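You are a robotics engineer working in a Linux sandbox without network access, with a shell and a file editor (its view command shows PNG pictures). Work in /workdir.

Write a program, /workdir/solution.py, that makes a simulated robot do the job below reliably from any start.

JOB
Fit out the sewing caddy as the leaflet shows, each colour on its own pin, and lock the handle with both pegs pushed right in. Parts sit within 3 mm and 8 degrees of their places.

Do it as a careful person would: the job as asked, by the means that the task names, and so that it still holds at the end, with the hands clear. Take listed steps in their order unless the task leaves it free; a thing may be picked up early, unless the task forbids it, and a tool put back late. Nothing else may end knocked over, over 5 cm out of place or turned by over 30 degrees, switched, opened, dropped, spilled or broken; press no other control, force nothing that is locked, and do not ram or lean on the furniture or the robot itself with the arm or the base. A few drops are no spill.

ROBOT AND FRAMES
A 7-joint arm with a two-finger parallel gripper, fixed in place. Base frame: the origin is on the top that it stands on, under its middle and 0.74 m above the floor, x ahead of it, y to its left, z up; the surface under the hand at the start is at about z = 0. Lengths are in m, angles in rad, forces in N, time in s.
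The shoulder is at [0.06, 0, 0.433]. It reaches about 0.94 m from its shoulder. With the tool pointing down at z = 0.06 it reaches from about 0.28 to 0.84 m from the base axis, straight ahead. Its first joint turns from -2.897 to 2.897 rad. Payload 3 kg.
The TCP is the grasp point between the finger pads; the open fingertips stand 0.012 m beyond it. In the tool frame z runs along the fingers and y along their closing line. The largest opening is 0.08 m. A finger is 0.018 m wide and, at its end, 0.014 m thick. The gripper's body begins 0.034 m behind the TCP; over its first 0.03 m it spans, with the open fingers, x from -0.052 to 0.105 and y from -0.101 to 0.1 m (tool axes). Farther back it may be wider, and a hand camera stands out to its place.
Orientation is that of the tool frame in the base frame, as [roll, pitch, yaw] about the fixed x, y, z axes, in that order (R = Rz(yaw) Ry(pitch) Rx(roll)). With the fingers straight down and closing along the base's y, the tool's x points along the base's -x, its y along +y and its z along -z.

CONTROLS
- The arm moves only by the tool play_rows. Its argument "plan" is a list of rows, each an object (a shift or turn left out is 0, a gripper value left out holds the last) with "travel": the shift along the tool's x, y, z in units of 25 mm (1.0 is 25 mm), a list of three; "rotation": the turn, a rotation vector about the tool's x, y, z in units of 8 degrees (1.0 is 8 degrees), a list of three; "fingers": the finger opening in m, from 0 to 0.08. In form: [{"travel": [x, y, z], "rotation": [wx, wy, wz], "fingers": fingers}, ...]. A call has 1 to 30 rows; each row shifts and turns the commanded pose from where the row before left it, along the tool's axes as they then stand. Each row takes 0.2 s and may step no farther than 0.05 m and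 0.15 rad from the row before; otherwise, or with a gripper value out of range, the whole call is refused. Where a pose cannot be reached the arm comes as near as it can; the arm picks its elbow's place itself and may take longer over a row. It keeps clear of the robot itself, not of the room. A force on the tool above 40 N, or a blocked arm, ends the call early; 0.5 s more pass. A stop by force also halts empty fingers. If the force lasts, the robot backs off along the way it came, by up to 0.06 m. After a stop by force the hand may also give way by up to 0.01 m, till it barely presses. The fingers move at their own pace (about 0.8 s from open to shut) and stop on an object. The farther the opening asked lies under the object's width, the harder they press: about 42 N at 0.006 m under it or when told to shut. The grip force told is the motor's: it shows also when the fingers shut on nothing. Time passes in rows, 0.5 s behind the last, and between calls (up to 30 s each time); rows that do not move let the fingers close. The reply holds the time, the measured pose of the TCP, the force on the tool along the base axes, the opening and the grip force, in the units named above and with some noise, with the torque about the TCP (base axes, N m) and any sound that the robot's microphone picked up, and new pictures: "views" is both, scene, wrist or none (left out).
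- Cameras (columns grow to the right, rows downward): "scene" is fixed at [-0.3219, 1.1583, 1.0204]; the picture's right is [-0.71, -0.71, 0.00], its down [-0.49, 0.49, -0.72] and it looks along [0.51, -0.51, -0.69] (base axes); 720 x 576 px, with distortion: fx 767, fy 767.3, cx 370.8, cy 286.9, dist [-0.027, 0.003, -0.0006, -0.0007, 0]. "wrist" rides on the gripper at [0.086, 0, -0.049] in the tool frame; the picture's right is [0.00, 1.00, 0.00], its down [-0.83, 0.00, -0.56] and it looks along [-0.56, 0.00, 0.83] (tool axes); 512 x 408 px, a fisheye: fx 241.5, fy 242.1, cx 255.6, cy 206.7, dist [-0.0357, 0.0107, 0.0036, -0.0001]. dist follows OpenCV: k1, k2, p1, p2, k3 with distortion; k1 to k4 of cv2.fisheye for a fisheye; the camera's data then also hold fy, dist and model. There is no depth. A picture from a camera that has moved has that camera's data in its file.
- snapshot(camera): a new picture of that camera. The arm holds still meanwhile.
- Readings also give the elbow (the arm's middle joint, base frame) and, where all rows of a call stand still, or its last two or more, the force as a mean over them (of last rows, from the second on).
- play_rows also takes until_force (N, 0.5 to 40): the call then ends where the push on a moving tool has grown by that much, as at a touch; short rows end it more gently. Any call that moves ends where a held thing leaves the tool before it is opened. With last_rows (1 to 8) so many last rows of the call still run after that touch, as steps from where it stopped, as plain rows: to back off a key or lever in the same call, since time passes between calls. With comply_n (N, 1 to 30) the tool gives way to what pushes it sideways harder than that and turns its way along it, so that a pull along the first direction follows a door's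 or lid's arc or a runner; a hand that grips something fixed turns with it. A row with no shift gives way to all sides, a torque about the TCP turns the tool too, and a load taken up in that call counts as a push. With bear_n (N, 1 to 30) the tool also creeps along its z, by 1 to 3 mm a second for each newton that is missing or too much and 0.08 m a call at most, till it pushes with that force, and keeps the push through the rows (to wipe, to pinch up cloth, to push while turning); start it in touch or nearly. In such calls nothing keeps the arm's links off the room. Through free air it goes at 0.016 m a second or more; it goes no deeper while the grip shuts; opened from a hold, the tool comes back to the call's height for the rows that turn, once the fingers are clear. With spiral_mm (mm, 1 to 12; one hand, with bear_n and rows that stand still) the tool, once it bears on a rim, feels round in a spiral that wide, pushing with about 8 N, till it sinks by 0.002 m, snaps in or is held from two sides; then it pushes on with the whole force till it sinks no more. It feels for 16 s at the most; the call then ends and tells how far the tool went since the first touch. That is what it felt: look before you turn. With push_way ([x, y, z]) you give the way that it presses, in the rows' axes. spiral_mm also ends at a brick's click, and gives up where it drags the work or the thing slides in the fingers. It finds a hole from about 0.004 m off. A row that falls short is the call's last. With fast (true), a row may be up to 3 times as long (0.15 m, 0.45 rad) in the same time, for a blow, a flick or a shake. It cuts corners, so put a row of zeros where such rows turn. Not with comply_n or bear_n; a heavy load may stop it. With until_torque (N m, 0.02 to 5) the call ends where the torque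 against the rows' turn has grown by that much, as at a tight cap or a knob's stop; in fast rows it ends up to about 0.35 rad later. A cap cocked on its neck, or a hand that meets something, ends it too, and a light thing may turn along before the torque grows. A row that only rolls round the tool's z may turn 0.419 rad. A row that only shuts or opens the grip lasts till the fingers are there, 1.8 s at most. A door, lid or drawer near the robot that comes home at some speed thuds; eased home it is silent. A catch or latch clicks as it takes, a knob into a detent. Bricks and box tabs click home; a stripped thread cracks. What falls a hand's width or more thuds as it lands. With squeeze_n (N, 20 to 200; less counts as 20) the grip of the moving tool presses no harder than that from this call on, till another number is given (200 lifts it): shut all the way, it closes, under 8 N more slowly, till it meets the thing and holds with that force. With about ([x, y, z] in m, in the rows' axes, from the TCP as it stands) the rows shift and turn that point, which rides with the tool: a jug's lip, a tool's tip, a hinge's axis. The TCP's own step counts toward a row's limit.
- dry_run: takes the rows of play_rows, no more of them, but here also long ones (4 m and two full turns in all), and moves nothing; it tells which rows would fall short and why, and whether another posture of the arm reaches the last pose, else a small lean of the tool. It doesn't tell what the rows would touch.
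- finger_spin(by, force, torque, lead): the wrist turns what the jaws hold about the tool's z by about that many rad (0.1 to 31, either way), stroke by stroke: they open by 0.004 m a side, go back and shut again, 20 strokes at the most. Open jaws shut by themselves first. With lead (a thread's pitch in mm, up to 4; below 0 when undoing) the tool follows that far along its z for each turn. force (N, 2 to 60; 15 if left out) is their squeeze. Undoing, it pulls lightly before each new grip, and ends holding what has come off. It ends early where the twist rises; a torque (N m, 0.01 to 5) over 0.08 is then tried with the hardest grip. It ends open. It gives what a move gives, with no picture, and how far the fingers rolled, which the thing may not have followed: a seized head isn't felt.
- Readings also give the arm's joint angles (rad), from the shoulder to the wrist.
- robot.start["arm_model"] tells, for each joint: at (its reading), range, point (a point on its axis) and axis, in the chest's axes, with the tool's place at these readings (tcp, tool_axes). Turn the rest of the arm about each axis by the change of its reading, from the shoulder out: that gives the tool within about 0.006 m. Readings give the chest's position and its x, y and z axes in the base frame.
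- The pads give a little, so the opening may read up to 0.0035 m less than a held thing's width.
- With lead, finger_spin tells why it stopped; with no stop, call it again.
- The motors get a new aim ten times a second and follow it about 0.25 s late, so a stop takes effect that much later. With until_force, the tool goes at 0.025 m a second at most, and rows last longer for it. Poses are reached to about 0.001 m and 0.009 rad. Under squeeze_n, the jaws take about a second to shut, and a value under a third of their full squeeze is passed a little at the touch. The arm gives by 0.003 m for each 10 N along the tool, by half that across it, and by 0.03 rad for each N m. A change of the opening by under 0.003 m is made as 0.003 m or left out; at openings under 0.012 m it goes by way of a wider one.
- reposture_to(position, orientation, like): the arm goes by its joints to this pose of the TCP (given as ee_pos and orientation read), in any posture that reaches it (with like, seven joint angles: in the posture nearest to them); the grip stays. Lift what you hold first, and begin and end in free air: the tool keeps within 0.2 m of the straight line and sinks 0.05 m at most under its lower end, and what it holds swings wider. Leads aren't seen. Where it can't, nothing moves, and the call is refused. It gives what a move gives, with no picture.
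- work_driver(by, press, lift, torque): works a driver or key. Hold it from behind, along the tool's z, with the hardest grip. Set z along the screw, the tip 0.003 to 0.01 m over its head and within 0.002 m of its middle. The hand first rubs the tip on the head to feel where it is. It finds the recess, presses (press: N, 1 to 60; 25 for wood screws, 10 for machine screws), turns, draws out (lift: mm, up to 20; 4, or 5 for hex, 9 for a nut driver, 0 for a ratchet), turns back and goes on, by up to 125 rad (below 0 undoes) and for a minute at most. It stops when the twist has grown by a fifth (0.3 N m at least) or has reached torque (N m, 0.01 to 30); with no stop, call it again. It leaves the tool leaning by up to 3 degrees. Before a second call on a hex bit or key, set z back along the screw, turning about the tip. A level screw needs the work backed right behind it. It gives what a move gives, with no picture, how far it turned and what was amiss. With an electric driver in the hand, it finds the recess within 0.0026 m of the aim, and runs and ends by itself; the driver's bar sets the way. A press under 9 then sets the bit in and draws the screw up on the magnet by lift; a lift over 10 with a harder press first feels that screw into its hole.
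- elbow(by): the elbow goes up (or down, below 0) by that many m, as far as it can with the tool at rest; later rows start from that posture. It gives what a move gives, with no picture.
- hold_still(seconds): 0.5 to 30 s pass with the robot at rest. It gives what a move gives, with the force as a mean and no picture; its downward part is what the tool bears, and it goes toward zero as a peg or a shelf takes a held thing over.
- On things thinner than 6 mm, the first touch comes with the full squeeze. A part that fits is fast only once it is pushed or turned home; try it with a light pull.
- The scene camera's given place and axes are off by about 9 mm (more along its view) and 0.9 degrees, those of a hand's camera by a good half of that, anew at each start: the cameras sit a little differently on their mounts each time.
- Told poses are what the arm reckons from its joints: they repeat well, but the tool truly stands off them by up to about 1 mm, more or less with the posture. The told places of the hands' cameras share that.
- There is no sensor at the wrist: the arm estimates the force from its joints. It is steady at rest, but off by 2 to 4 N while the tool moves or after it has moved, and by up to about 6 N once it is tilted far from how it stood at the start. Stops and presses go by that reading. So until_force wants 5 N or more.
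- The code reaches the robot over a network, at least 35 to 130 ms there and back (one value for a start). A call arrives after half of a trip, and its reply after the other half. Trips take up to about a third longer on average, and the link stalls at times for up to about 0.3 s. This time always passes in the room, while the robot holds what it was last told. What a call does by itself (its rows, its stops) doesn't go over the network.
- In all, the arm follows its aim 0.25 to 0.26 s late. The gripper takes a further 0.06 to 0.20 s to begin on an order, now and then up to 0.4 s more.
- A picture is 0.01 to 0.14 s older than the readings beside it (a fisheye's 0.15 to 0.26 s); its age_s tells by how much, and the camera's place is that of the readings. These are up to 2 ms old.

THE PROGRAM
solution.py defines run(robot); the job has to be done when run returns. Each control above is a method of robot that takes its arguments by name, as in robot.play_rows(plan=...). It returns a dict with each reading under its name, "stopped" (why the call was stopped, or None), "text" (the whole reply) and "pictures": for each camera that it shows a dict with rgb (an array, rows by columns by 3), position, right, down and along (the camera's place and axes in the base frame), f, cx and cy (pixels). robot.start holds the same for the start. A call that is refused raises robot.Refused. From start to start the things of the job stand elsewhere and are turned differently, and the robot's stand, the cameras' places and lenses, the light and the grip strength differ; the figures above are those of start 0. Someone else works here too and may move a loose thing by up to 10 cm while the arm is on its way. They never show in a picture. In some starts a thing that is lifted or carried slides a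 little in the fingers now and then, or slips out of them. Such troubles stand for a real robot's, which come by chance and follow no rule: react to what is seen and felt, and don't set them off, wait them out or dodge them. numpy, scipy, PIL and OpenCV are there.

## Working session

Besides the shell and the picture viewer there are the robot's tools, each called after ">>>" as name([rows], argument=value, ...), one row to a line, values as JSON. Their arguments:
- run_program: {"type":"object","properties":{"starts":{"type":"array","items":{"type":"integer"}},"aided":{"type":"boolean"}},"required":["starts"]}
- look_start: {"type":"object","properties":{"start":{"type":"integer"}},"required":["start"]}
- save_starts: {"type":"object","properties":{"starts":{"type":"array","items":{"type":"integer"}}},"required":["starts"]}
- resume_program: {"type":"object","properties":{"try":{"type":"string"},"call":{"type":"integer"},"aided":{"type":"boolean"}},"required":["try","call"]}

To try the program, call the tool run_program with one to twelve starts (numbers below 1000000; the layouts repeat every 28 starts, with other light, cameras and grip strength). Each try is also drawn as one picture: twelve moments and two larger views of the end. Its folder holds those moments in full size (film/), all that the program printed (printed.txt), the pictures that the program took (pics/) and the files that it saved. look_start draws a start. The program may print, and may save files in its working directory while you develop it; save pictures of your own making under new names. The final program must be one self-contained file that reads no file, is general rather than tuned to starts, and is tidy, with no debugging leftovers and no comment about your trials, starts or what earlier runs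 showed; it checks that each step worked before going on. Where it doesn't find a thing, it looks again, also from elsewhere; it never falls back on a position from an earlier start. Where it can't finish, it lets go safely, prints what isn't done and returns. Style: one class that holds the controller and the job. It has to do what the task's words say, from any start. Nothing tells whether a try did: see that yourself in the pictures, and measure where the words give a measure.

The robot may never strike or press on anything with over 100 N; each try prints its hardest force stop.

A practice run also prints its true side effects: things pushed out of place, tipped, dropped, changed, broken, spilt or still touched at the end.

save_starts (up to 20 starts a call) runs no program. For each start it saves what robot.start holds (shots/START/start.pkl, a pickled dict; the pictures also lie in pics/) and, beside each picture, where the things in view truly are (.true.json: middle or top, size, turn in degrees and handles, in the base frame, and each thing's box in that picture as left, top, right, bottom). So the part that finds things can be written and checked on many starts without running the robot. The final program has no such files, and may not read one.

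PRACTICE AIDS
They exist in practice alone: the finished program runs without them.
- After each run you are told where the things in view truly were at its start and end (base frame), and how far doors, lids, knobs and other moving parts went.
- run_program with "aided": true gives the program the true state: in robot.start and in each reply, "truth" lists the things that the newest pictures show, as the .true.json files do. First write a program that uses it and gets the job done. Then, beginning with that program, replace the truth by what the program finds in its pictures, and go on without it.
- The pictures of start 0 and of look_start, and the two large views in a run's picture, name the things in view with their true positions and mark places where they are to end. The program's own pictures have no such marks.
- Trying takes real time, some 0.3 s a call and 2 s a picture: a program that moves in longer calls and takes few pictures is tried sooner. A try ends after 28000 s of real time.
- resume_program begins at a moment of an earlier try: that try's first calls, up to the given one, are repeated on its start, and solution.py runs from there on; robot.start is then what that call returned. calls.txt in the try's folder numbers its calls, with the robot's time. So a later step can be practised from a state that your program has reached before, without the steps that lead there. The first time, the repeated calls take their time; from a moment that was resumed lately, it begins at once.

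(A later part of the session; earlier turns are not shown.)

View /workdir/pics/a.png

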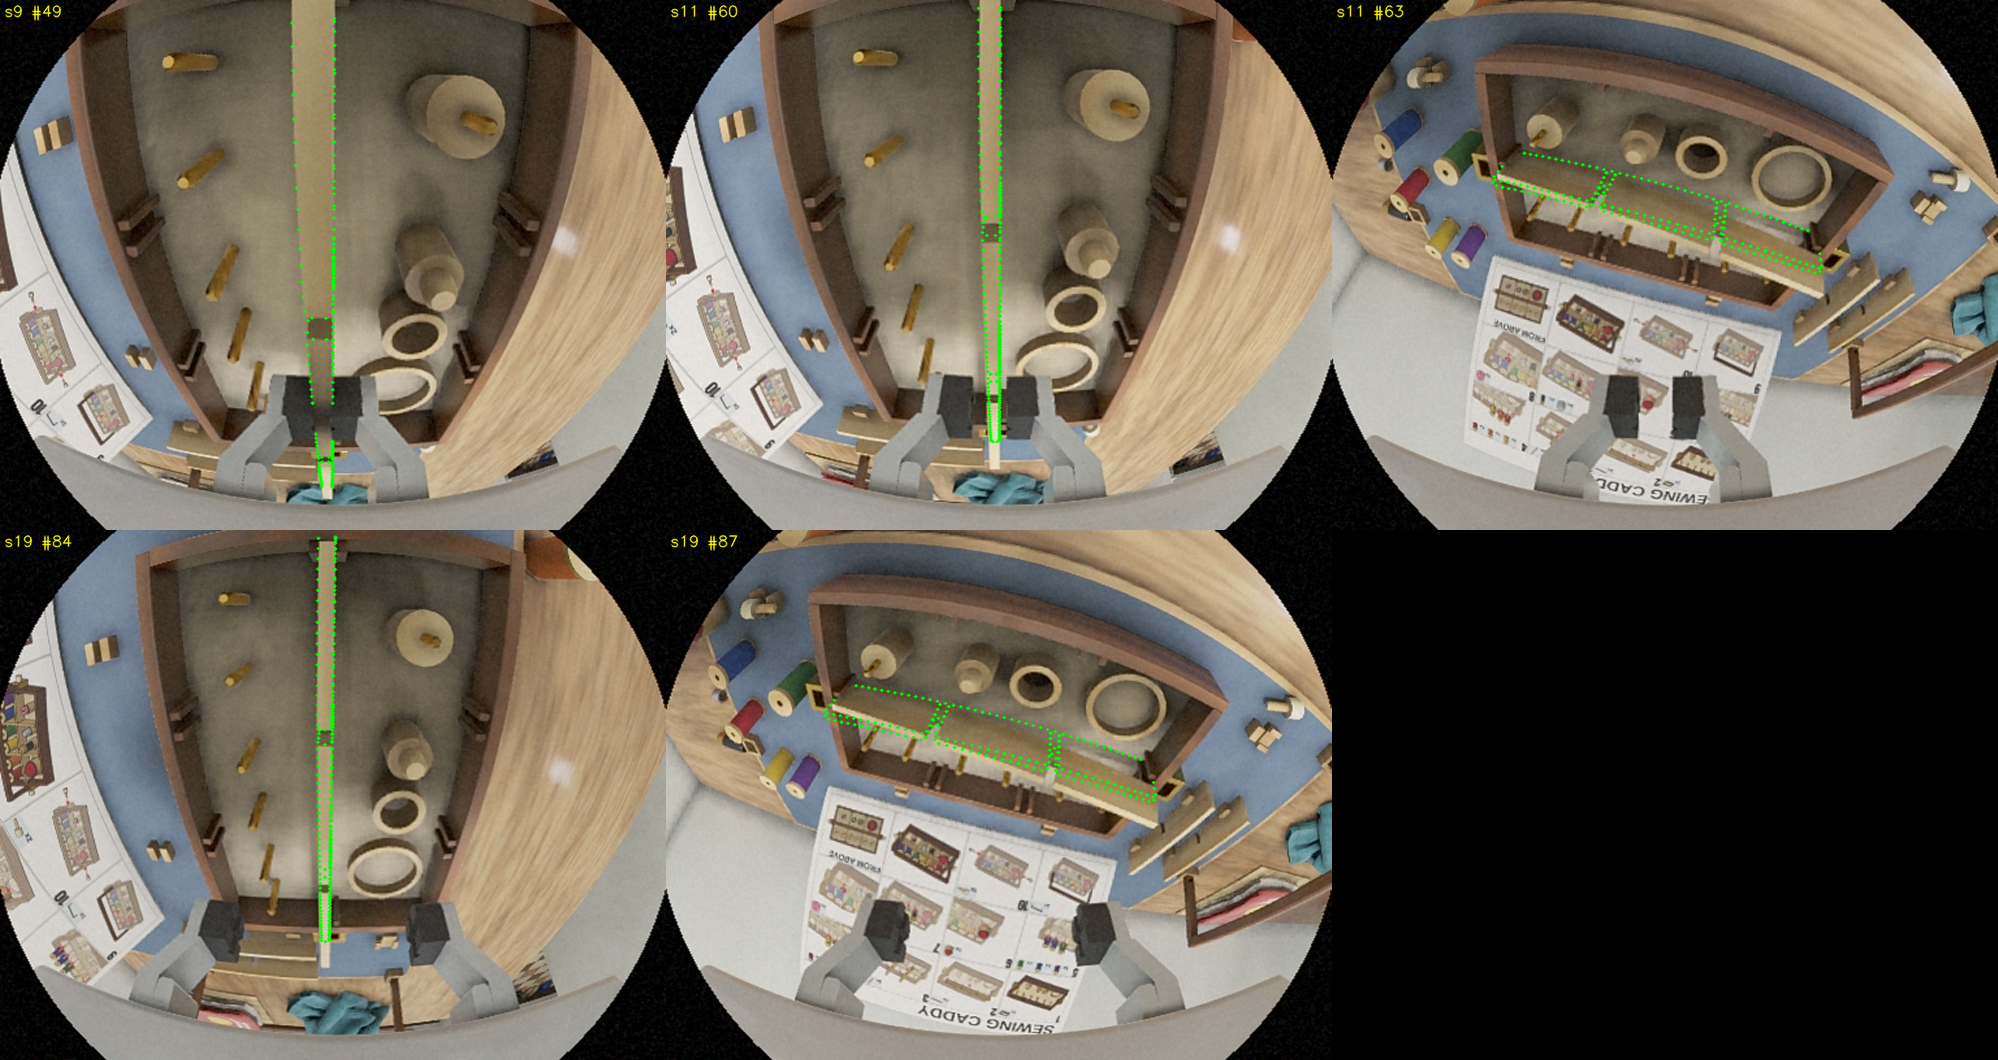

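```bash
cd /workdir/dev; for s in 22 25 27; do echo "#### $s"; grep -v "track caddy" ../runs/027_start$s/trace.txt | awk '/== long divider/{f=1} /== cross/{f=0} f' | grep -E "plan|#[0-9]+ play|LOSE|track long divider  |release|seat" | cut -c1-125 | sed 's/play_rows stopped in//; s/the force on the tool changed by as much as was as.\?.\?//' | head -24; done; sed -n 1,4p ../runs/027_start26/trace.txt; grep "track caddy" ../runs/027_start26/trace.txt | head -3
```

```text
#### 22
  plan long divider cpu 2 cost 2.4 hold [  0.   0.  35. 180.   0.   0.] pick cost 2.4 tilt 8 errand 0.0
    track long divider  0.57 err[-0.1 -0.4  0.2] tilt 1/0 dyaw -0.0 s4
      #41  row 14:  F [-1.6, 1.9, -0.6]
    LOSE long divider cannot be got at #41 t99 s5
    seat long divider 0.13 [ 0.1 28.7  1.4] err[  0.4 154.7  48.6] tilt 1/0 dyaw 0.2 s8
  plan long divider cpu 4 cost 4.4 hold [  0.   0.  35. 180.   0.   0.] pick cost 4.0 tilt 6 errand 0.0
    track long divider  0.61 err[ 0.2 -0.2 -0.3] tilt 0/0 dyaw -0.1 s11
      #73  row 24:  F [-2.2, 3.4, 0.0]
    release #73 t165 off [0.5 0.7 0.3] F [-2.2, 3.4, 0.0]
    seat long divider 0.53 [0.8 0.1 1.6] err[ 0.1 -0.9  0.2] tilt 1/0 dyaw -0.1 s18
#### 25
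  plan long divider cpu 6 cost 4.9 hold [ 95.   0.  35. 180.   0.   0.] pick cost 2.9 tilt 7 errand 0.0
    track long divider  0.63 err[-0.6  0.4 -0.2] tilt 0/0 dyaw -0.1 s4
      #41  row 14:  F [0.4, -0.8, 2.1]
    LOSE long divider cannot be got at #41 t102 s5
    seat long divider 0.00 [ 0.2 -1.1  0.5] err[ 23.2 176.2  18.9] tilt 1/0 dyaw -84.0 s8
  plan long divider cpu 7 cost 6.2 hold [ 95.   0.  35. 180.   0.   0.] pick cost 3.9 tilt 6 errand 0.0
    track long divider  0.58 err[ 0.8  0.1 -0.4] tilt 0/0 dyaw -0.1 s11
      #63  row 14:  F [-1.1, -1.4, -0.4]
    LOSE long divider cannot be got at #63 t154 s12
    seat long divider 0.00 [ 0.1 -0.9  0.6] err[ 23.2 176.2  19. ] tilt 1/0 dyaw -83.9 s15
  plan long divider cpu 9 cost 6.7 hold [ 95.   0.  35. 180.   0.   0.] pick cost 4.3 tilt 6 errand 0.0
    track long divider  0.61 err[-0.6  0.8 -0.5] tilt 0/0 dyaw -0.1 s18
      #94  row 24:  F [-0.8, -2.0, 1.0]
    release #94 t223 off [0.6 0.5 0.2] F [-0.8, -2.0, 1.0]
    seat long divider 0.55 [0.5 0.1 1.3] err[0.4 0.2 0.2] tilt 1/0 dyaw -0.0 s25
#### 27
  plan long divider cpu 2 cost 2.4 hold [  0.   0.  35. 180.   0.   0.] pick cost 2.4 tilt 8 errand 0.0
    track long divider  0.63 err[ 0.3 -0.4 -0.1] tilt 1/0 dyaw 0.0 s4
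      #41  row 14:  F [1.4, 0.8, -1.3]
    LOSE long divider cannot be got at #41 t98 s5
    seat long divider 0.13 [ 0.1 28.3  1. ] err[  0.2 155.1  48.2] tilt 1/0 dyaw 0.3 s8
  plan long divider cpu 4 cost 4.0 hold [  0.   0.  35. 180.   0.   0.] pick cost 3.6 tilt 6 errand 0.0
    track long divider  0.64 err[ 0.2  0.3 -0.4] tilt 0/0 dyaw -0.1 s11
      #63  row 14:  F [-0.1, 0.6, 1.8]
    LOSE long divider cannot be got at #63 t140 s12
    seat long divider 0.14 [ 0.1 28.3  1.3] err[  0.3 155.   48.1] tilt 1/0 dyaw 0.2 s15
  plan long divider cpu 5 cost 4.5 hold [  0.   0.  35. 180.   0.   0.] pick cost 4.4 tilt 5 errand 0.0
    track long divider  0.61 err[ 0.5  0.3 -0.6] tilt 0/0 dyaw -0.0 s18
      #85  row 14:  F [0.3, 0.8, -0.9]
    LOSE long divider cannot be got at #85 t187 s19
    seat long divider 0.14 [ 0.1 28.4  1. ] err[  0.2 154.9  48.3] tilt 1/0 dyaw 0.2 s22
  plan long divider cpu 5 cost 4.6 hold [ 22.   0.  35. 180.   0.   0.] pick cost 4.0 tilt 6 errand 0.0
    track long divider  0.54 err[ 0.3  0.5 -0.6] tilt 0/0 dyaw -0.0 s25
      #108  row 14:  F [1.4, 0.9, 0.1]
    LOSE long divider cannot be got at #108 t236 s26
    seat long divider 0.12 [ 0.2 28.4  1. ] err[  0.4 155.   48.3] tilt 1/0 dyaw 0.3 s29
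  plan long divider cpu 7 cost 6.2 hold [ 22.   0.  35. 180.   0.   0.] pick cost 4.4 tilt 5 errand 0.0
    track long divider  0.58 err[ 0.4  0.4 -0.7] tilt 0/0 dyaw -0.0 s32
      #130  row 14:  F [0.6, -0.2, 1.7]
    LOSE long divider cannot be got at #130 t297 s33
    caddy err[-0.4  0.6  0.3] tilt 0/0 dyaw -0.3 s0
    found s1 cpu 82
      long divider 0.53 err[ 0.2 -0.5 -0.2] tilt 1/0 dyaw 0.0
      cross divider 0.59 err[0.2 0.  0.1] tilt 0/0 dyaw 0.1
    track caddy  0.57 err[ 0.4 -0.   0.4] tilt 0/0 dyaw -0.0 s6
    track caddy  0.56 err[ 0.5 -0.1  0.5] tilt 0/0 dyaw -0.0 s8
    track caddy  0.53 err[ 0.5 -0.1  0.5] tilt 0/0 dyaw 0.0 s10
```

```bash
cd /workdir/dev; wc -l src/*.py; cat /tmp/fake0.txt | tail -30; ps aux | grep fake | head; cat src/00_head.py src/10_geometry.py src/12_colour.py src/15_consts.py
```

```text
   26 src/00_head.py
  251 src/10_geometry.py
   43 src/12_colour.py
   50 src/15_consts.py
  137 src/20_models.py
  200 src/30_arm.py
  106 src/40_fit.py
  246 src/42_find.py
   90 src/45_look.py
  100 src/50_plan.py
  121 src/60_hand.py
  112 src/70_job.py
 1482 total
19 fitted 16 calls 515 looks 112 t 904 cpu 199 | handle 1+2.0(t40)+1.8+e7; DOWN [-60  35] t0; thimble 1+4.7(t45)+1.5+e8; DOWN [278  34] t12 |  | Trying again: there is no clear way for the arm. / The caddy is fitted out and its handle locked.
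12 fitted 14 calls 482 looks 108 t 839 cpu 650 | handle 1+2.0(t40)+1.8+e7; DOWN [ 0 35] t0; thimble 1+2.7(t45)+7.4+e14; DOWN [ 160 -136] t106; thimble 1+1.1(t20)+2.9+e18; DOWN [ 176 -127] t22 |  | Trying again: there is no way to grasp the peg.
20 fitted 14 calls 462 looks 102 t 803 cpu 298 | handle 0+0.6(t20)+0.5+e7; DOWN [ 0 35] t0; thimble 1+5.7(t40)+0.9+e10; DOWN [-282 -161] t22 |  | Trying again: there is no way to grasp the peg.
23 fitted 16 calls 546 looks 118 t 958 cpu 242 | handle 0+1.0(t10)+0.1+e7; DOWN [-20  35] t0; thimble 1+3.7(t48)+6.0+e17; DOWN [-300 -156] t106; thimble 1+2.3(t30)+3.4+e16; DOWN [-301  -63] t12 |  | The caddy is fitted out and its handle locked.
15 fitted 16 calls 496 looks 110 t 866 cpu 157 | handle 0+1.1(t10)+0.1+e7; DOWN [-20  35] t0; bobbin 0+8.8(t18)+5.5+e0 | {'bobbin insert:tips/caddy': -1.5} | The caddy is fitted out and its handle locked.
3 fitted 16 calls 510 looks 112 t 895 cpu 254 | handle 1+2.0(t40)+1.8+e7; DOWN [-60  35] t0; peg 3+0.9(t2)+1.1+e7; DOWN [310 -28] t90 |  | The caddy is fitted out and its handle locked.
11 fitted 14 calls 458 looks 102 t 796 cpu 458 | handle 1+2.0(t40)+1.8+e7; DOWN [-60  35] t0; thimble 1+3.8(t37)+0.9+e12; DOWN [-284 -147] t22 |  | Trying again: there is no way to grasp the peg.
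14 fitted 16 calls 530 looks 116 t 923 cpu 181 | handle 0+0.7(t10)+0.1+e7; DOWN [-60  35] t0; green reel 0+4.4(t38)+1.9+e8; DOWN [-323  -87] t9 |  | The caddy is fitted out and its handle locked.
7 fitted 14 calls 454 looks 98 t 798 cpu 324 | tour 9; DOWN [-20  35] t0; thimble 1+1.9(t26)+3.4+e8; DOWN [-301 -183] t12 |  | Trying again: there is no way to grasp the peg.
9 fitted 16 calls 517 looks 112 t 914 cpu 132 | handle 1+1.9(t40)+1.8+e7; DOWN [-60  35] t0; DOWN [260 -85] t90 |  | Trying again: there is no clear way for the arm. / The caddy is fitted out and its handle locked.
5 fitted 16 calls 484 looks 106 t 850 cpu 111 | handle 0+1.0(t10)+0.1+e7; DOWN [-20  35] t0 |  | The caddy is fitted out and its handle locked.
8 fitted 16 calls 504 looks 110 t 875 cpu 123 | handle 0+1.0(t10)+0.1+e7; DOWN [-20  35] t0 |  | The caddy is fitted out and its handle locked.
17 fitted 16 calls 555 looks 122 t 972 cpu 200 | handle 0+1.0(t10)+0.1+e7; DOWN [-20  35] t0; peg 3+3.0(t18)+3.7+e7; DOWN [297 -15] t90; peg 3+0.1(t4)+1.1+e7; DOWN [290 -28] t90 | {'peg down:tips/mat': -0.5} | The caddy is fitted out and its handle locked.
0 fitted 16 calls 486 looks 106 t 855 cpu 140 | handle 1+2.0(t40)+1.8+e7; DOWN [-60  35] t0; peg 1+3.3(t6)+2.5+e0 |  | The caddy is fitted out and its handle locked.
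1 fitted 16 calls 487 looks 106 t 854 cpu 161 | handle 0+1.0(t10)+0.1+e7; DOWN [-20  35] t0; peg 1+4.0(t12)+2.4+e0; peg 0+6.2(t13)+1.1+e0 |  | The caddy is fitted out and its handle locked.
agent     7804  0.0  0.0   4320  2656 ?        S    03:59   0:00 grep fake
"""Fits out the sewing caddy.

Every thing is modelled as boxes and turned pieces. The models are found in the pictures by
colour and outline, fitted to the edges there, and used to pick grasps that clear the rest.
"""
from collections import namedtuple
from contextlib import suppress
from itertools import product
from types import SimpleNamespace

import cv2
import numpy as np
from numpy.linalg import norm
from scipy.spatial.transform import Rotation

MM = 0.001
DEG = np.pi / 180
UP = np.array([0.0, 0.0, 1.0])

Shape = namedtuple("Shape", "boxes cones lathes drums colours middle radius")
Hold = namedtuple("Hold", "cost pose width")
Way = namedtuple("Way", "cost where first joints opening")
Errand = namedtuple("Errand", "cost places entry extra", defaults=[0, 0])
Plan = namedtuple("Plan", "cost hold pick errand")


def require(condition, otherwise):
    if not condition:
        raise RuntimeError(otherwise)


# ---------------------------------------------------------------- poses

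def pose(rotation=np.eye(3), place=(0, 0, 0)):
    matrix = np.eye(4)
    matrix[:3, :3], matrix[:3, 3] = rotation, place
    return matrix


def shift(x=0.0, y=0.0, z=0.0):
    return pose(place=(x, y, z))


def turn(axis, angle):
    return pose(Rotation.from_euler(axis, angle).as_matrix())


def twist(vector):
    """The pose of a shift (first three numbers) and a rotation vector."""
    return pose(Rotation.from_rotvec(vector[3:]).as_matrix(), vector[:3])


def untwist(matrix):
    return np.r_[matrix[:3, 3], Rotation.from_matrix(matrix[:3, :3]).as_rotvec()]


def inverse(matrix):
    return np.linalg.inv(matrix)


def apply(matrix, points):
    """Points moved by one pose, or by each of a stack of poses."""
    place = matrix[:3, 3] if matrix.ndim == 2 else matrix[..., None, :3, 3]
    return np.asarray(points) @ np.swapaxes(matrix[..., :3, :3], -1, -2) + place


def unit(vector):
    return vector / (norm(vector, axis=-1, keepdims=True) + 1e-12)


def along(axis, place):
    """A pose at the place with its z along the axis and its y level."""
    z = unit(np.asarray(axis, float))
    y = unit(np.cross(UP, z)) if abs(z[2]) < 0.99999 else np.array([0.0, 1.0, 0.0])
    return pose(np.c_[np.cross(y, z), y, z], place)


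def gap(one, other):
    """The distance and the angle between two poses."""
    step = untwist(inverse(one) @ other)
    return norm(step[:3]), norm(step[3:])


def blend(one, other, share):
    return one @ twist(untwist(inverse(one) @ other) * share)


def slant(axis, other=(0, 0, 1)):
    return np.arccos(np.clip(np.dot(axis, other), -1, 1))


def tilt_cost(tools):
    tilt = slant(-tools[..., :3, 2])
    return np.where(tilt < 75 * DEG, (tilt / (30 * DEG)) ** 2, np.inf)


def levers(frame, points, slopes):
    """How values with these slopes at the points change as the points shift and turn with the frame."""
    slopes = slopes @ frame[:3, :3]
    return np.c_[slopes, np.cross(apply(inverse(frame), points), slopes)]


# ---------------------------------------------------------------- shapes

def box(x0, x1, y0, y1, z0, z1, colour):
    return "box", np.array([sorted((x0, x1)), sorted((y0, y1)), sorted((z0, z1))]).T * MM, colour


def lathe(profile, x=0.0, y=0.0):
    """A turned piece: rows of radius, height and the colour up to that point."""
    return "lathe", np.array([(x, y) + row[:2] for row in profile]) * MM, [row[2] for row in profile[1:]]


def solid(*pieces):
    """Gathers boxes and turned pieces (given in mm) into one shape."""
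    boxes = [piece for piece in pieces if piece[0] == "box"]
    lathes = [piece for piece in pieces if piece[0] == "lathe"]
    cones = [np.c_[rows[:-1], rows[1:, 2:]] for _, rows, _ in lathes]
    hulls = [corners for _, corners, _ in boxes]
    drums = [(*rows[0, :2], rows[:, 2].max(), rows[:, 3].min(), rows[:, 3].max()) for _, rows, _ in lathes]
    ends = np.array(hulls + [[(x - r, y - r, z0), (x + r, y + r, z1)] for x, y, r, z0, z1 in drums])
    low, high = ends[:, 0].min(0), ends[:, 1].max(0)
    return Shape(np.array(hulls).reshape(-1, 2, 3), np.vstack(cones + [np.zeros((0, 6))]),
                 [piece[1:] for piece in lathes], np.array(drums).reshape(-1, 5),
                 [piece[2] for piece in boxes] + [colour for piece in lathes for colour in piece[2]],
                 (low + high) / 2, norm(high - low) / 2)


def cast(shape, where, eye, rays):
    """How far each ray from the eye goes till it meets the shape, and which face that is."""
    eye, rays = apply(inverse(where), eye), rays @ where[:3, :3]
    depth, face = np.full(len(rays), np.inf), np.full(len(rays), -1)
    aim = shape.middle - eye
    near = np.flatnonzero(norm(aim - rays * np.maximum(rays @ aim, 0)[:, None], axis=1) < shape.radius)
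    if not len(near):
        return depth, face
    rays = np.where(np.abs(rays[near]) < 1e-4, 1e-4, rays[near])
    ends = (shape.boxes - eye)[None] / rays[:, None, None]
    enter, leave = ends.min(2).max(2), ends.max(2).min(2)
    hits = [np.where((enter < leave) & (enter > 0), enter, np.inf)]
    x, y, r0, z0, r1, z1 = shape.cones.T
    t0, dt = (z0 - eye[2]) / rays[:, 2:], (z1 - z0) / rays[:, 2:]
    ax, ay = eye[0] - x + t0 * rays[:, :1], eye[1] - y + t0 * rays[:, 1:2]
    bx, by = dt * rays[:, :1], dt * rays[:, 1:2]
    a, b = bx * bx + by * by - (r1 - r0) ** 2, ax * bx + ay * by - r0 * (r1 - r0)
    with np.errstate(invalid="ignore", divide="ignore"):
        root = np.sqrt(b * b - a * (ax * ax + ay * ay - r0 * r0))
        share = np.array([(-b - root) / a, (-b + root) / a])
        t = t0 + share * dt
        hits.append(np.where((share >= 0) & (share <= 1) & (t > 0), t, np.inf).min(0))
    hits = np.hstack(hits)
    depth[near] = hits.min(1)
    face[near] = np.where(np.isfinite(depth[near]), hits.argmin(1), -1)
    return depth, face


def mirrored(shape, where, points, faces, rays):
    """The rays as the faces of a turned shape throw them back at these points."""
    _, _, r0, z0, r1, z1 = shape.cones[faces].T
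    radial = unit(apply(inverse(where), points)[:, :2])
    normals = unit(np.c_[radial * (z1 - z0)[:, None], r0 - r1]) @ where[:3, :3].T
    return rays - 2 * normals * (rays * normals).sum(1, keepdims=True)


def distance(shape, where, points, within=0.05):
    """Signed distance of the points from the shape, up to a limit; turned pieces count as full drums."""
    flat, middle = points.reshape(-1, 3), apply(where, shape.middle)
    least = np.full(len(flat), within)
    near = np.flatnonzero(np.einsum("ni,ni->n", flat - middle, flat - middle) < (shape.radius + within) ** 2)
    x, y, z = apply(inverse(where), flat[near]).T
    offsets = [[np.abs(v - (low + high) / 2) - (high - low) / 2 for v, (low, high) in zip((x, y, z), corners.T)]
               for corners in shape.boxes]
    offsets += [[np.hypot(x - x0, y - y0) - r, np.abs(z - (z0 + z1) / 2) - (z1 - z0) / 2]
                for x0, y0, r, z0, z1 in shape.drums]
    least[near] = np.min([norm(np.maximum(d, 0), axis=0) + np.minimum(np.max(d, 0), 0) for d in offsets], 0)
    return np.minimum(least, within).reshape(points.shape[:-1])


def spread(length, spacing):
    count = max(1, int(round(length / spacing)))
    return (np.arange(count)[:, None] + 0.5) / count


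def skin(shape, spacing):
    """Points all over the shape's faces, edges included."""
    patches = []
    for corners in shape.boxes:
        ticks = [np.linspace(low, high, int(np.ceil((high - low) / spacing)) + 1) for low, high in corners.T]
        grid = np.stack(np.meshgrid(*ticks), -1).reshape(-1, 3)
        patches.append(grid[((grid == corners[0]) | (grid == corners[1])).any(1)])
    for x, y, r0, z0, r1, z1 in shape.cones:
        rings = np.linspace((r0, z0), (r1, z1), int(np.ceil(np.hypot(r1 - r0, z1 - z0) / spacing)) + 1)
        rings = [(r, z, 2 * np.pi * spread(2 * np.pi * r, spacing)) for r, z in rings]
        patches.append(np.vstack([np.c_[x + r * np.cos(a), y + r * np.sin(a), z + 0 * a] for r, z, a in rings]))
    return np.vstack(patches)


def outline(shape, where, eye, spacing):
    """Points and directions of the shape's creases and contours as seen from the eye (shape's frame)."""
    eye = apply(inverse(where), eye)
    points, tangents = [np.zeros((0, 3))], [np.zeros((0, 3))]

    def line(start, end):
        shares = spread(norm(end - start), spacing)
        points.append(start + shares * (end - start))
        tangents.append(np.tile(unit(end - start), (len(shares), 1)))

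    for corners in shape.boxes:
        for axis in range(3):
            u, v = (axis + 1) % 3, (axis + 2) % 3
            for i, j in ((0, 0), (0, 1), (1, 0), (1, 1)):
                faces_eye = (eye[u] > corners[i, u]) == i or (eye[v] > corners[j, v]) == j
                if faces_eye and corners[1, axis] - corners[0, axis] > spacing / 2:
                    ends = corners.copy()
                    ends[:, u], ends[:, v] = corners[i, u], corners[j, v]
                    line(*ends)
    for rows, colours in shape.lathes:
        centre, r, z = np.r_[rows[0, :2], 0], rows[:, 2], rows[:, 3]
        away, bearing = np.hypot(*(eye - centre)[:2]) + 1e-9, np.arctan2(*(eye - centre)[1::-1])
        steps = unit(np.c_[np.diff(r), np.diff(z)])
        for k, (dr, dz) in enumerate(steps):
            cosine = (r[k] + dr / dz * (eye[2] - z[k])) / away if dz > 0.01 else 2
            if abs(cosine) < 1 and np.hypot(r[k + 1] - r[k], z[k + 1] - z[k]) > spacing / 3:
                for angle in bearing + np.arccos(cosine) * np.array([1, -1]):
                    radial = np.array([np.cos(angle), np.sin(angle), 0])
                    line(centre + r[k] * radial + z[k] * UP, centre + r[k + 1] * radial + z[k + 1] * UP)
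        for k in np.flatnonzero(r > 0):
            angles = 2 * np.pi * spread(2 * np.pi * r[k], spacing)[:, 0]
            before, after = max(k - 1, 0), min(k, len(steps) - 1)
            facing = [dz * (away * np.cos(angles - bearing) - r[k]) > dr * (eye[2] - z[k])
                      for dr, dz in steps[[before, after]]]
            crease = before == after or steps[before] @ steps[after] < 0.75 or colours[before] != colours[after]
            angles = angles[facing[0] | facing[1] if crease else facing[0] != facing[1]]
            points.append(centre + np.c_[r[k] * np.cos(angles), r[k] * np.sin(angles), z[k] + 0 * angles])
            tangents.append(np.c_[-np.sin(angles), np.cos(angles), 0 * angles])
    return np.vstack(points), np.vstack(tangents)


# ---------------------------------------------------------------- lenses

def told_camera(picture):
    axes = Rotation.from_matrix(np.transpose([picture["right"], picture["down"], picture["along"]]))
    return pose(axes.as_matrix(), picture["position"])


def project(lens, camera, points):
    """Pixels of points for a camera at the given pose."""
    x, y, z = np.moveaxis((points - camera[:3, 3]) @ camera[:3, :3], -1, 0)
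    k, radius = lens["dist"], np.hypot(x, y) + 1e-12
    if lens["model"] == "fisheye":
        angle = np.arctan2(radius, z)
        scale = angle * np.polyval([*k[3::-1], 1], angle * angle) / radius
    else:
        z = np.maximum(z, 0.3 * radius + 1e-6)
        scale = np.polyval([k[4], k[1], k[0], 1], (radius / z) ** 2) / z
    return np.stack([lens["cx"] + lens["f"] * scale * x, lens["cy"] + lens["fy"] * scale * y], -1)


def sight(lens, camera, pixels):
    """Unit rays through pixels for a camera at the given pose."""
    x, y = (pixels[..., 0] - lens["cx"]) / lens["f"], (pixels[..., 1] - lens["cy"]) / lens["fy"]
    k, fisheye = lens["dist"], lens["model"] == "fisheye"
    bent = true = np.hypot(x, y) + 1e-12
    for _ in range(6):
        true = bent / np.polyval([*k[3::-1], 1] if fisheye else [k[4], k[1], k[0], 1], true * true)
    angle = true if fisheye else np.arctan(true)
    return np.stack([np.sin(angle) * x / bent, np.sin(angle) * y / bent, np.cos(angle)], -1) @ camera[:3, :3].T


def sample(image, pixels):
    """The image's values at any array of pixels."""
    flat = pixels.reshape(-1, 2).astype(np.float32)
    padded = np.resize(flat, (len(flat) // 1024 + 1, 1024, 2)) if len(flat) else np.zeros((1, 1, 2), np.float32)
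    values = cv2.remap(image, padded, None, cv2.INTER_LINEAR, borderMode=cv2.BORDER_REPLICATE)
    return values.reshape(-1, *image.shape[2:])[:len(flat)].reshape(pixels.shape[:-1] + image.shape[2:])


# ---------------------------------------------------------------- colours

# Logarithms of red to green, blue to green and brightness, less the mat's: the middle, then the spread.
COLOURS = dict(
    mat=(0, -0.02, -0.2, 0.12, 0.12, 0.9), paper=(0.37, -0.44, 0.7, 0.13, 0.14, 0.7),
    table=(0.84, -1.08, 0.1, 0.18, 0.2, 1), wood=(0.7, -1.06, 0.1, 0.2, 0.28, 1.3),
    felt=(0.48, -0.79, 0.4, 0.11, 0.15, 0.9), walnut=(0.9, -0.86, -0.7, 0.24, 0.28, 1.3),
    brass=(0.87, -1.8, -0.4, 0.35, 0.55, 1.3), black=(0.4, -0.42, -2, 0.4, 0.45, 0.8),
    red=(2.15, -0.3, -1.3, 0.5, 0.3, 0.9), orange=(1.6, -1.7, -0.3, 0.3, 0.42, 1.2),
    yellow=(0.75, -2.3, -0.5, 0.18, 0.42, 1.2), green=(-0.5, -1.4, -1.1, 0.28, 0.3, 1.1),
    blue=(-0.22, 0.85, -1, 0.28, 0.35, 1.1), purple=(1.07, 0.8, -1.3, 0.25, 0.32, 1.1),
    velvet=(2.3, -0.15, -0.25, 0.7, 0.2, 0.55), pink=(1.05, -0.07, 0.5, 0.4, 0.14, 0.8),
    steel=(0.3, -0.38, -0.6, 0.15, 0.18, 1.2), shine=(0.3, -0.38, 0.4, 0.12, 0.15, 0.9),
    hollow=(0.5, -0.7, -1, 0.4, 0.6, 1.3), cream=(0.43, -0.66, 0.6, 0.12, 0.17, 1.1))


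def tones_of(light):
    """Colour ratios and brightness, with the camera's softening of bright lights undone."""
    red, green, blue = np.moveaxis(np.log((light + 0.004) / (1.15 - light)), -1, 0)
    return np.dstack([red - green, blue - green, np.log(light.mean(2) + 0.004)])


def mat_tone(tones):
    """The mat's tone in a picture: the commonest one among the bluest of the muted colours."""
    tones = tones[(norm(tones[..., :2], axis=2) < 0.8) & (tones[..., 2] > -2.8)]
    blueness = tones[:, 1] - tones[:, 0]
    tone = np.median(tones[blueness >= np.percentile(blueness, 92)], 0)
    for _ in range(3):
        tone = np.median(tones[norm((tones - tone)[:, :2], axis=1) < 0.12], 0)
    return tone


def likeness(tones, colours):
    return np.exp(-0.5 * (((tones - colours[..., :3]) / colours[..., 3:]) ** 2).sum(-1))


def grain_of(light):
    """How clearly an edge runs through each pixel, as the cosine and sine of twice its direction."""
    dx, dy = (cv2.Sobel(np.log(light + 0.02), -1, *order, scale=1 / 8) for order in ((1, 0), (0, 1)))
    xx, yy, xy = (dx * dx).sum(2), (dy * dy).sum(2), (dx * dy).sum(2)
    return cv2.GaussianBlur(np.dstack([yy - xx, -2 * xy]) / (xx + yy + 0.01)[..., None], (0, 0), 1.2)


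# ---------------------------------------------------------------- settings

def slack(across, up, tilt, spin):
    """How far a fit may move a thing (mm and degrees), along and about the axes that it is told in."""
    return np.array([across * MM, across * MM, up * MM, tilt * DEG, tilt * DEG, spin * DEG])


SIDES = (1, -1)
SPINS = np.array([turn("z", angle) for angle in np.arange(0, 360, 15) * DEG])
HALF_TURNS = SPINS[::12]
FLIP = turn("x", np.pi)

ROW = np.repeat([25 * MM, 8 * DEG], 3)
GIVE = 0.3 * MM
STRETCHED_ELBOW = 0.47
WRIST_RADIUS = 0.062
HUB = np.array([0.4, 0, 0])
HIGH_POSTURE = np.array([np.nan, -0.4, 0, 2.6, 0, 0.95, np.nan])
DETOURS = list(product(np.arange(0.09, 0.37, 0.03), (0, 0.05, 0.15)))
ROOM = 22 * MM

GAMMA = 1.6
GAZE = shift(0.086, 0, -0.048) @ turn("y", -20 * DEG)
DISC = 1.15 * np.array([(x, y, 0) for x, y in product(np.linspace(-1, 1, 21), repeat=2) if np.hypot(x, y) < 1.01])
CELL = 6 * MM
GROUND = np.arange(-0.4, 1.2, CELL), np.arange(-1.1, 1.1, CELL)
ATTITUDES = [UP, -UP, *SPINS[:, :3, 0], *(SPINS[::3] @ turn("y", 35 * DEG))[:, :3, 2]]
SEEN, SURE = 0.22, 0.42
FIXED = slack(1e-3, 1e-3, 1e-3, 1e-3)
LOOSE = slack(3, 1.5, 10, 10)
RESTING = slack(1, 0.3, 0.3, 1)
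STEADY = slack(1.5, 0.3, 0.15, 0.5)
IN_HAND = np.array([1 * MM, 0.4 * MM, 1 * MM, 0.3 * DEG, 1.5 * DEG, 0.3 * DEG])

# What is looked at on the mat (mm), from how far (mm), from which side and how far off the vertical (degrees).
TOUR = [((-280, -130), 270, 0, 25), ((-260, -150), 250, -90, 20), ((-30, -140), 240, 180, 20),
        ((0, -140), 250, -90, 20), ((0, -140), 240, 70, 12), ((30, -140), 240, 0, 20), ((200, -270), 250, 135, 10),
        ((290, -100), 260, 180, 25), ((290, -90), 260, -90, 20), ((340, -110), 230, 60, 15)]
TOUR_OPENINGS = [0.08, 0.08, 0.05, 0.03, 0.015, 0.065, 0.08, 0.08, 0.08, 0.08]

ATTEMPTS = 9
PLAY = 7 * MM
HOVER = 65 * MM
LEANS = np.union1d(np.arange(-140, 141, 10), [-135, -45, 45, 135]) * DEG
ROCKS = np.array([shift(z=4 * MM) @ turn("x", angle * DEG) @ shift(z=-4 * MM) for angle in (0, 6.5, -6.5)])
SPOTS = np.array([shift(x * MM, y * MM, 9 * MM) for x in range(-320, 321, 20) for y in range(-225, 40, 20)])
SWIRL = [size * MM * np.array([np.cos(k * 0.8), np.sin(k * 0.8)]) for k, size in enumerate(np.linspace(0.3, 1.8, 24))]
PROBES = np.array([(0, 0), (0, 0), (1.3, 0), (-1.3, 0), (0, 1.2), (0, -1.2), (2.6, 0), (-2.6, 0)]) * MM
```

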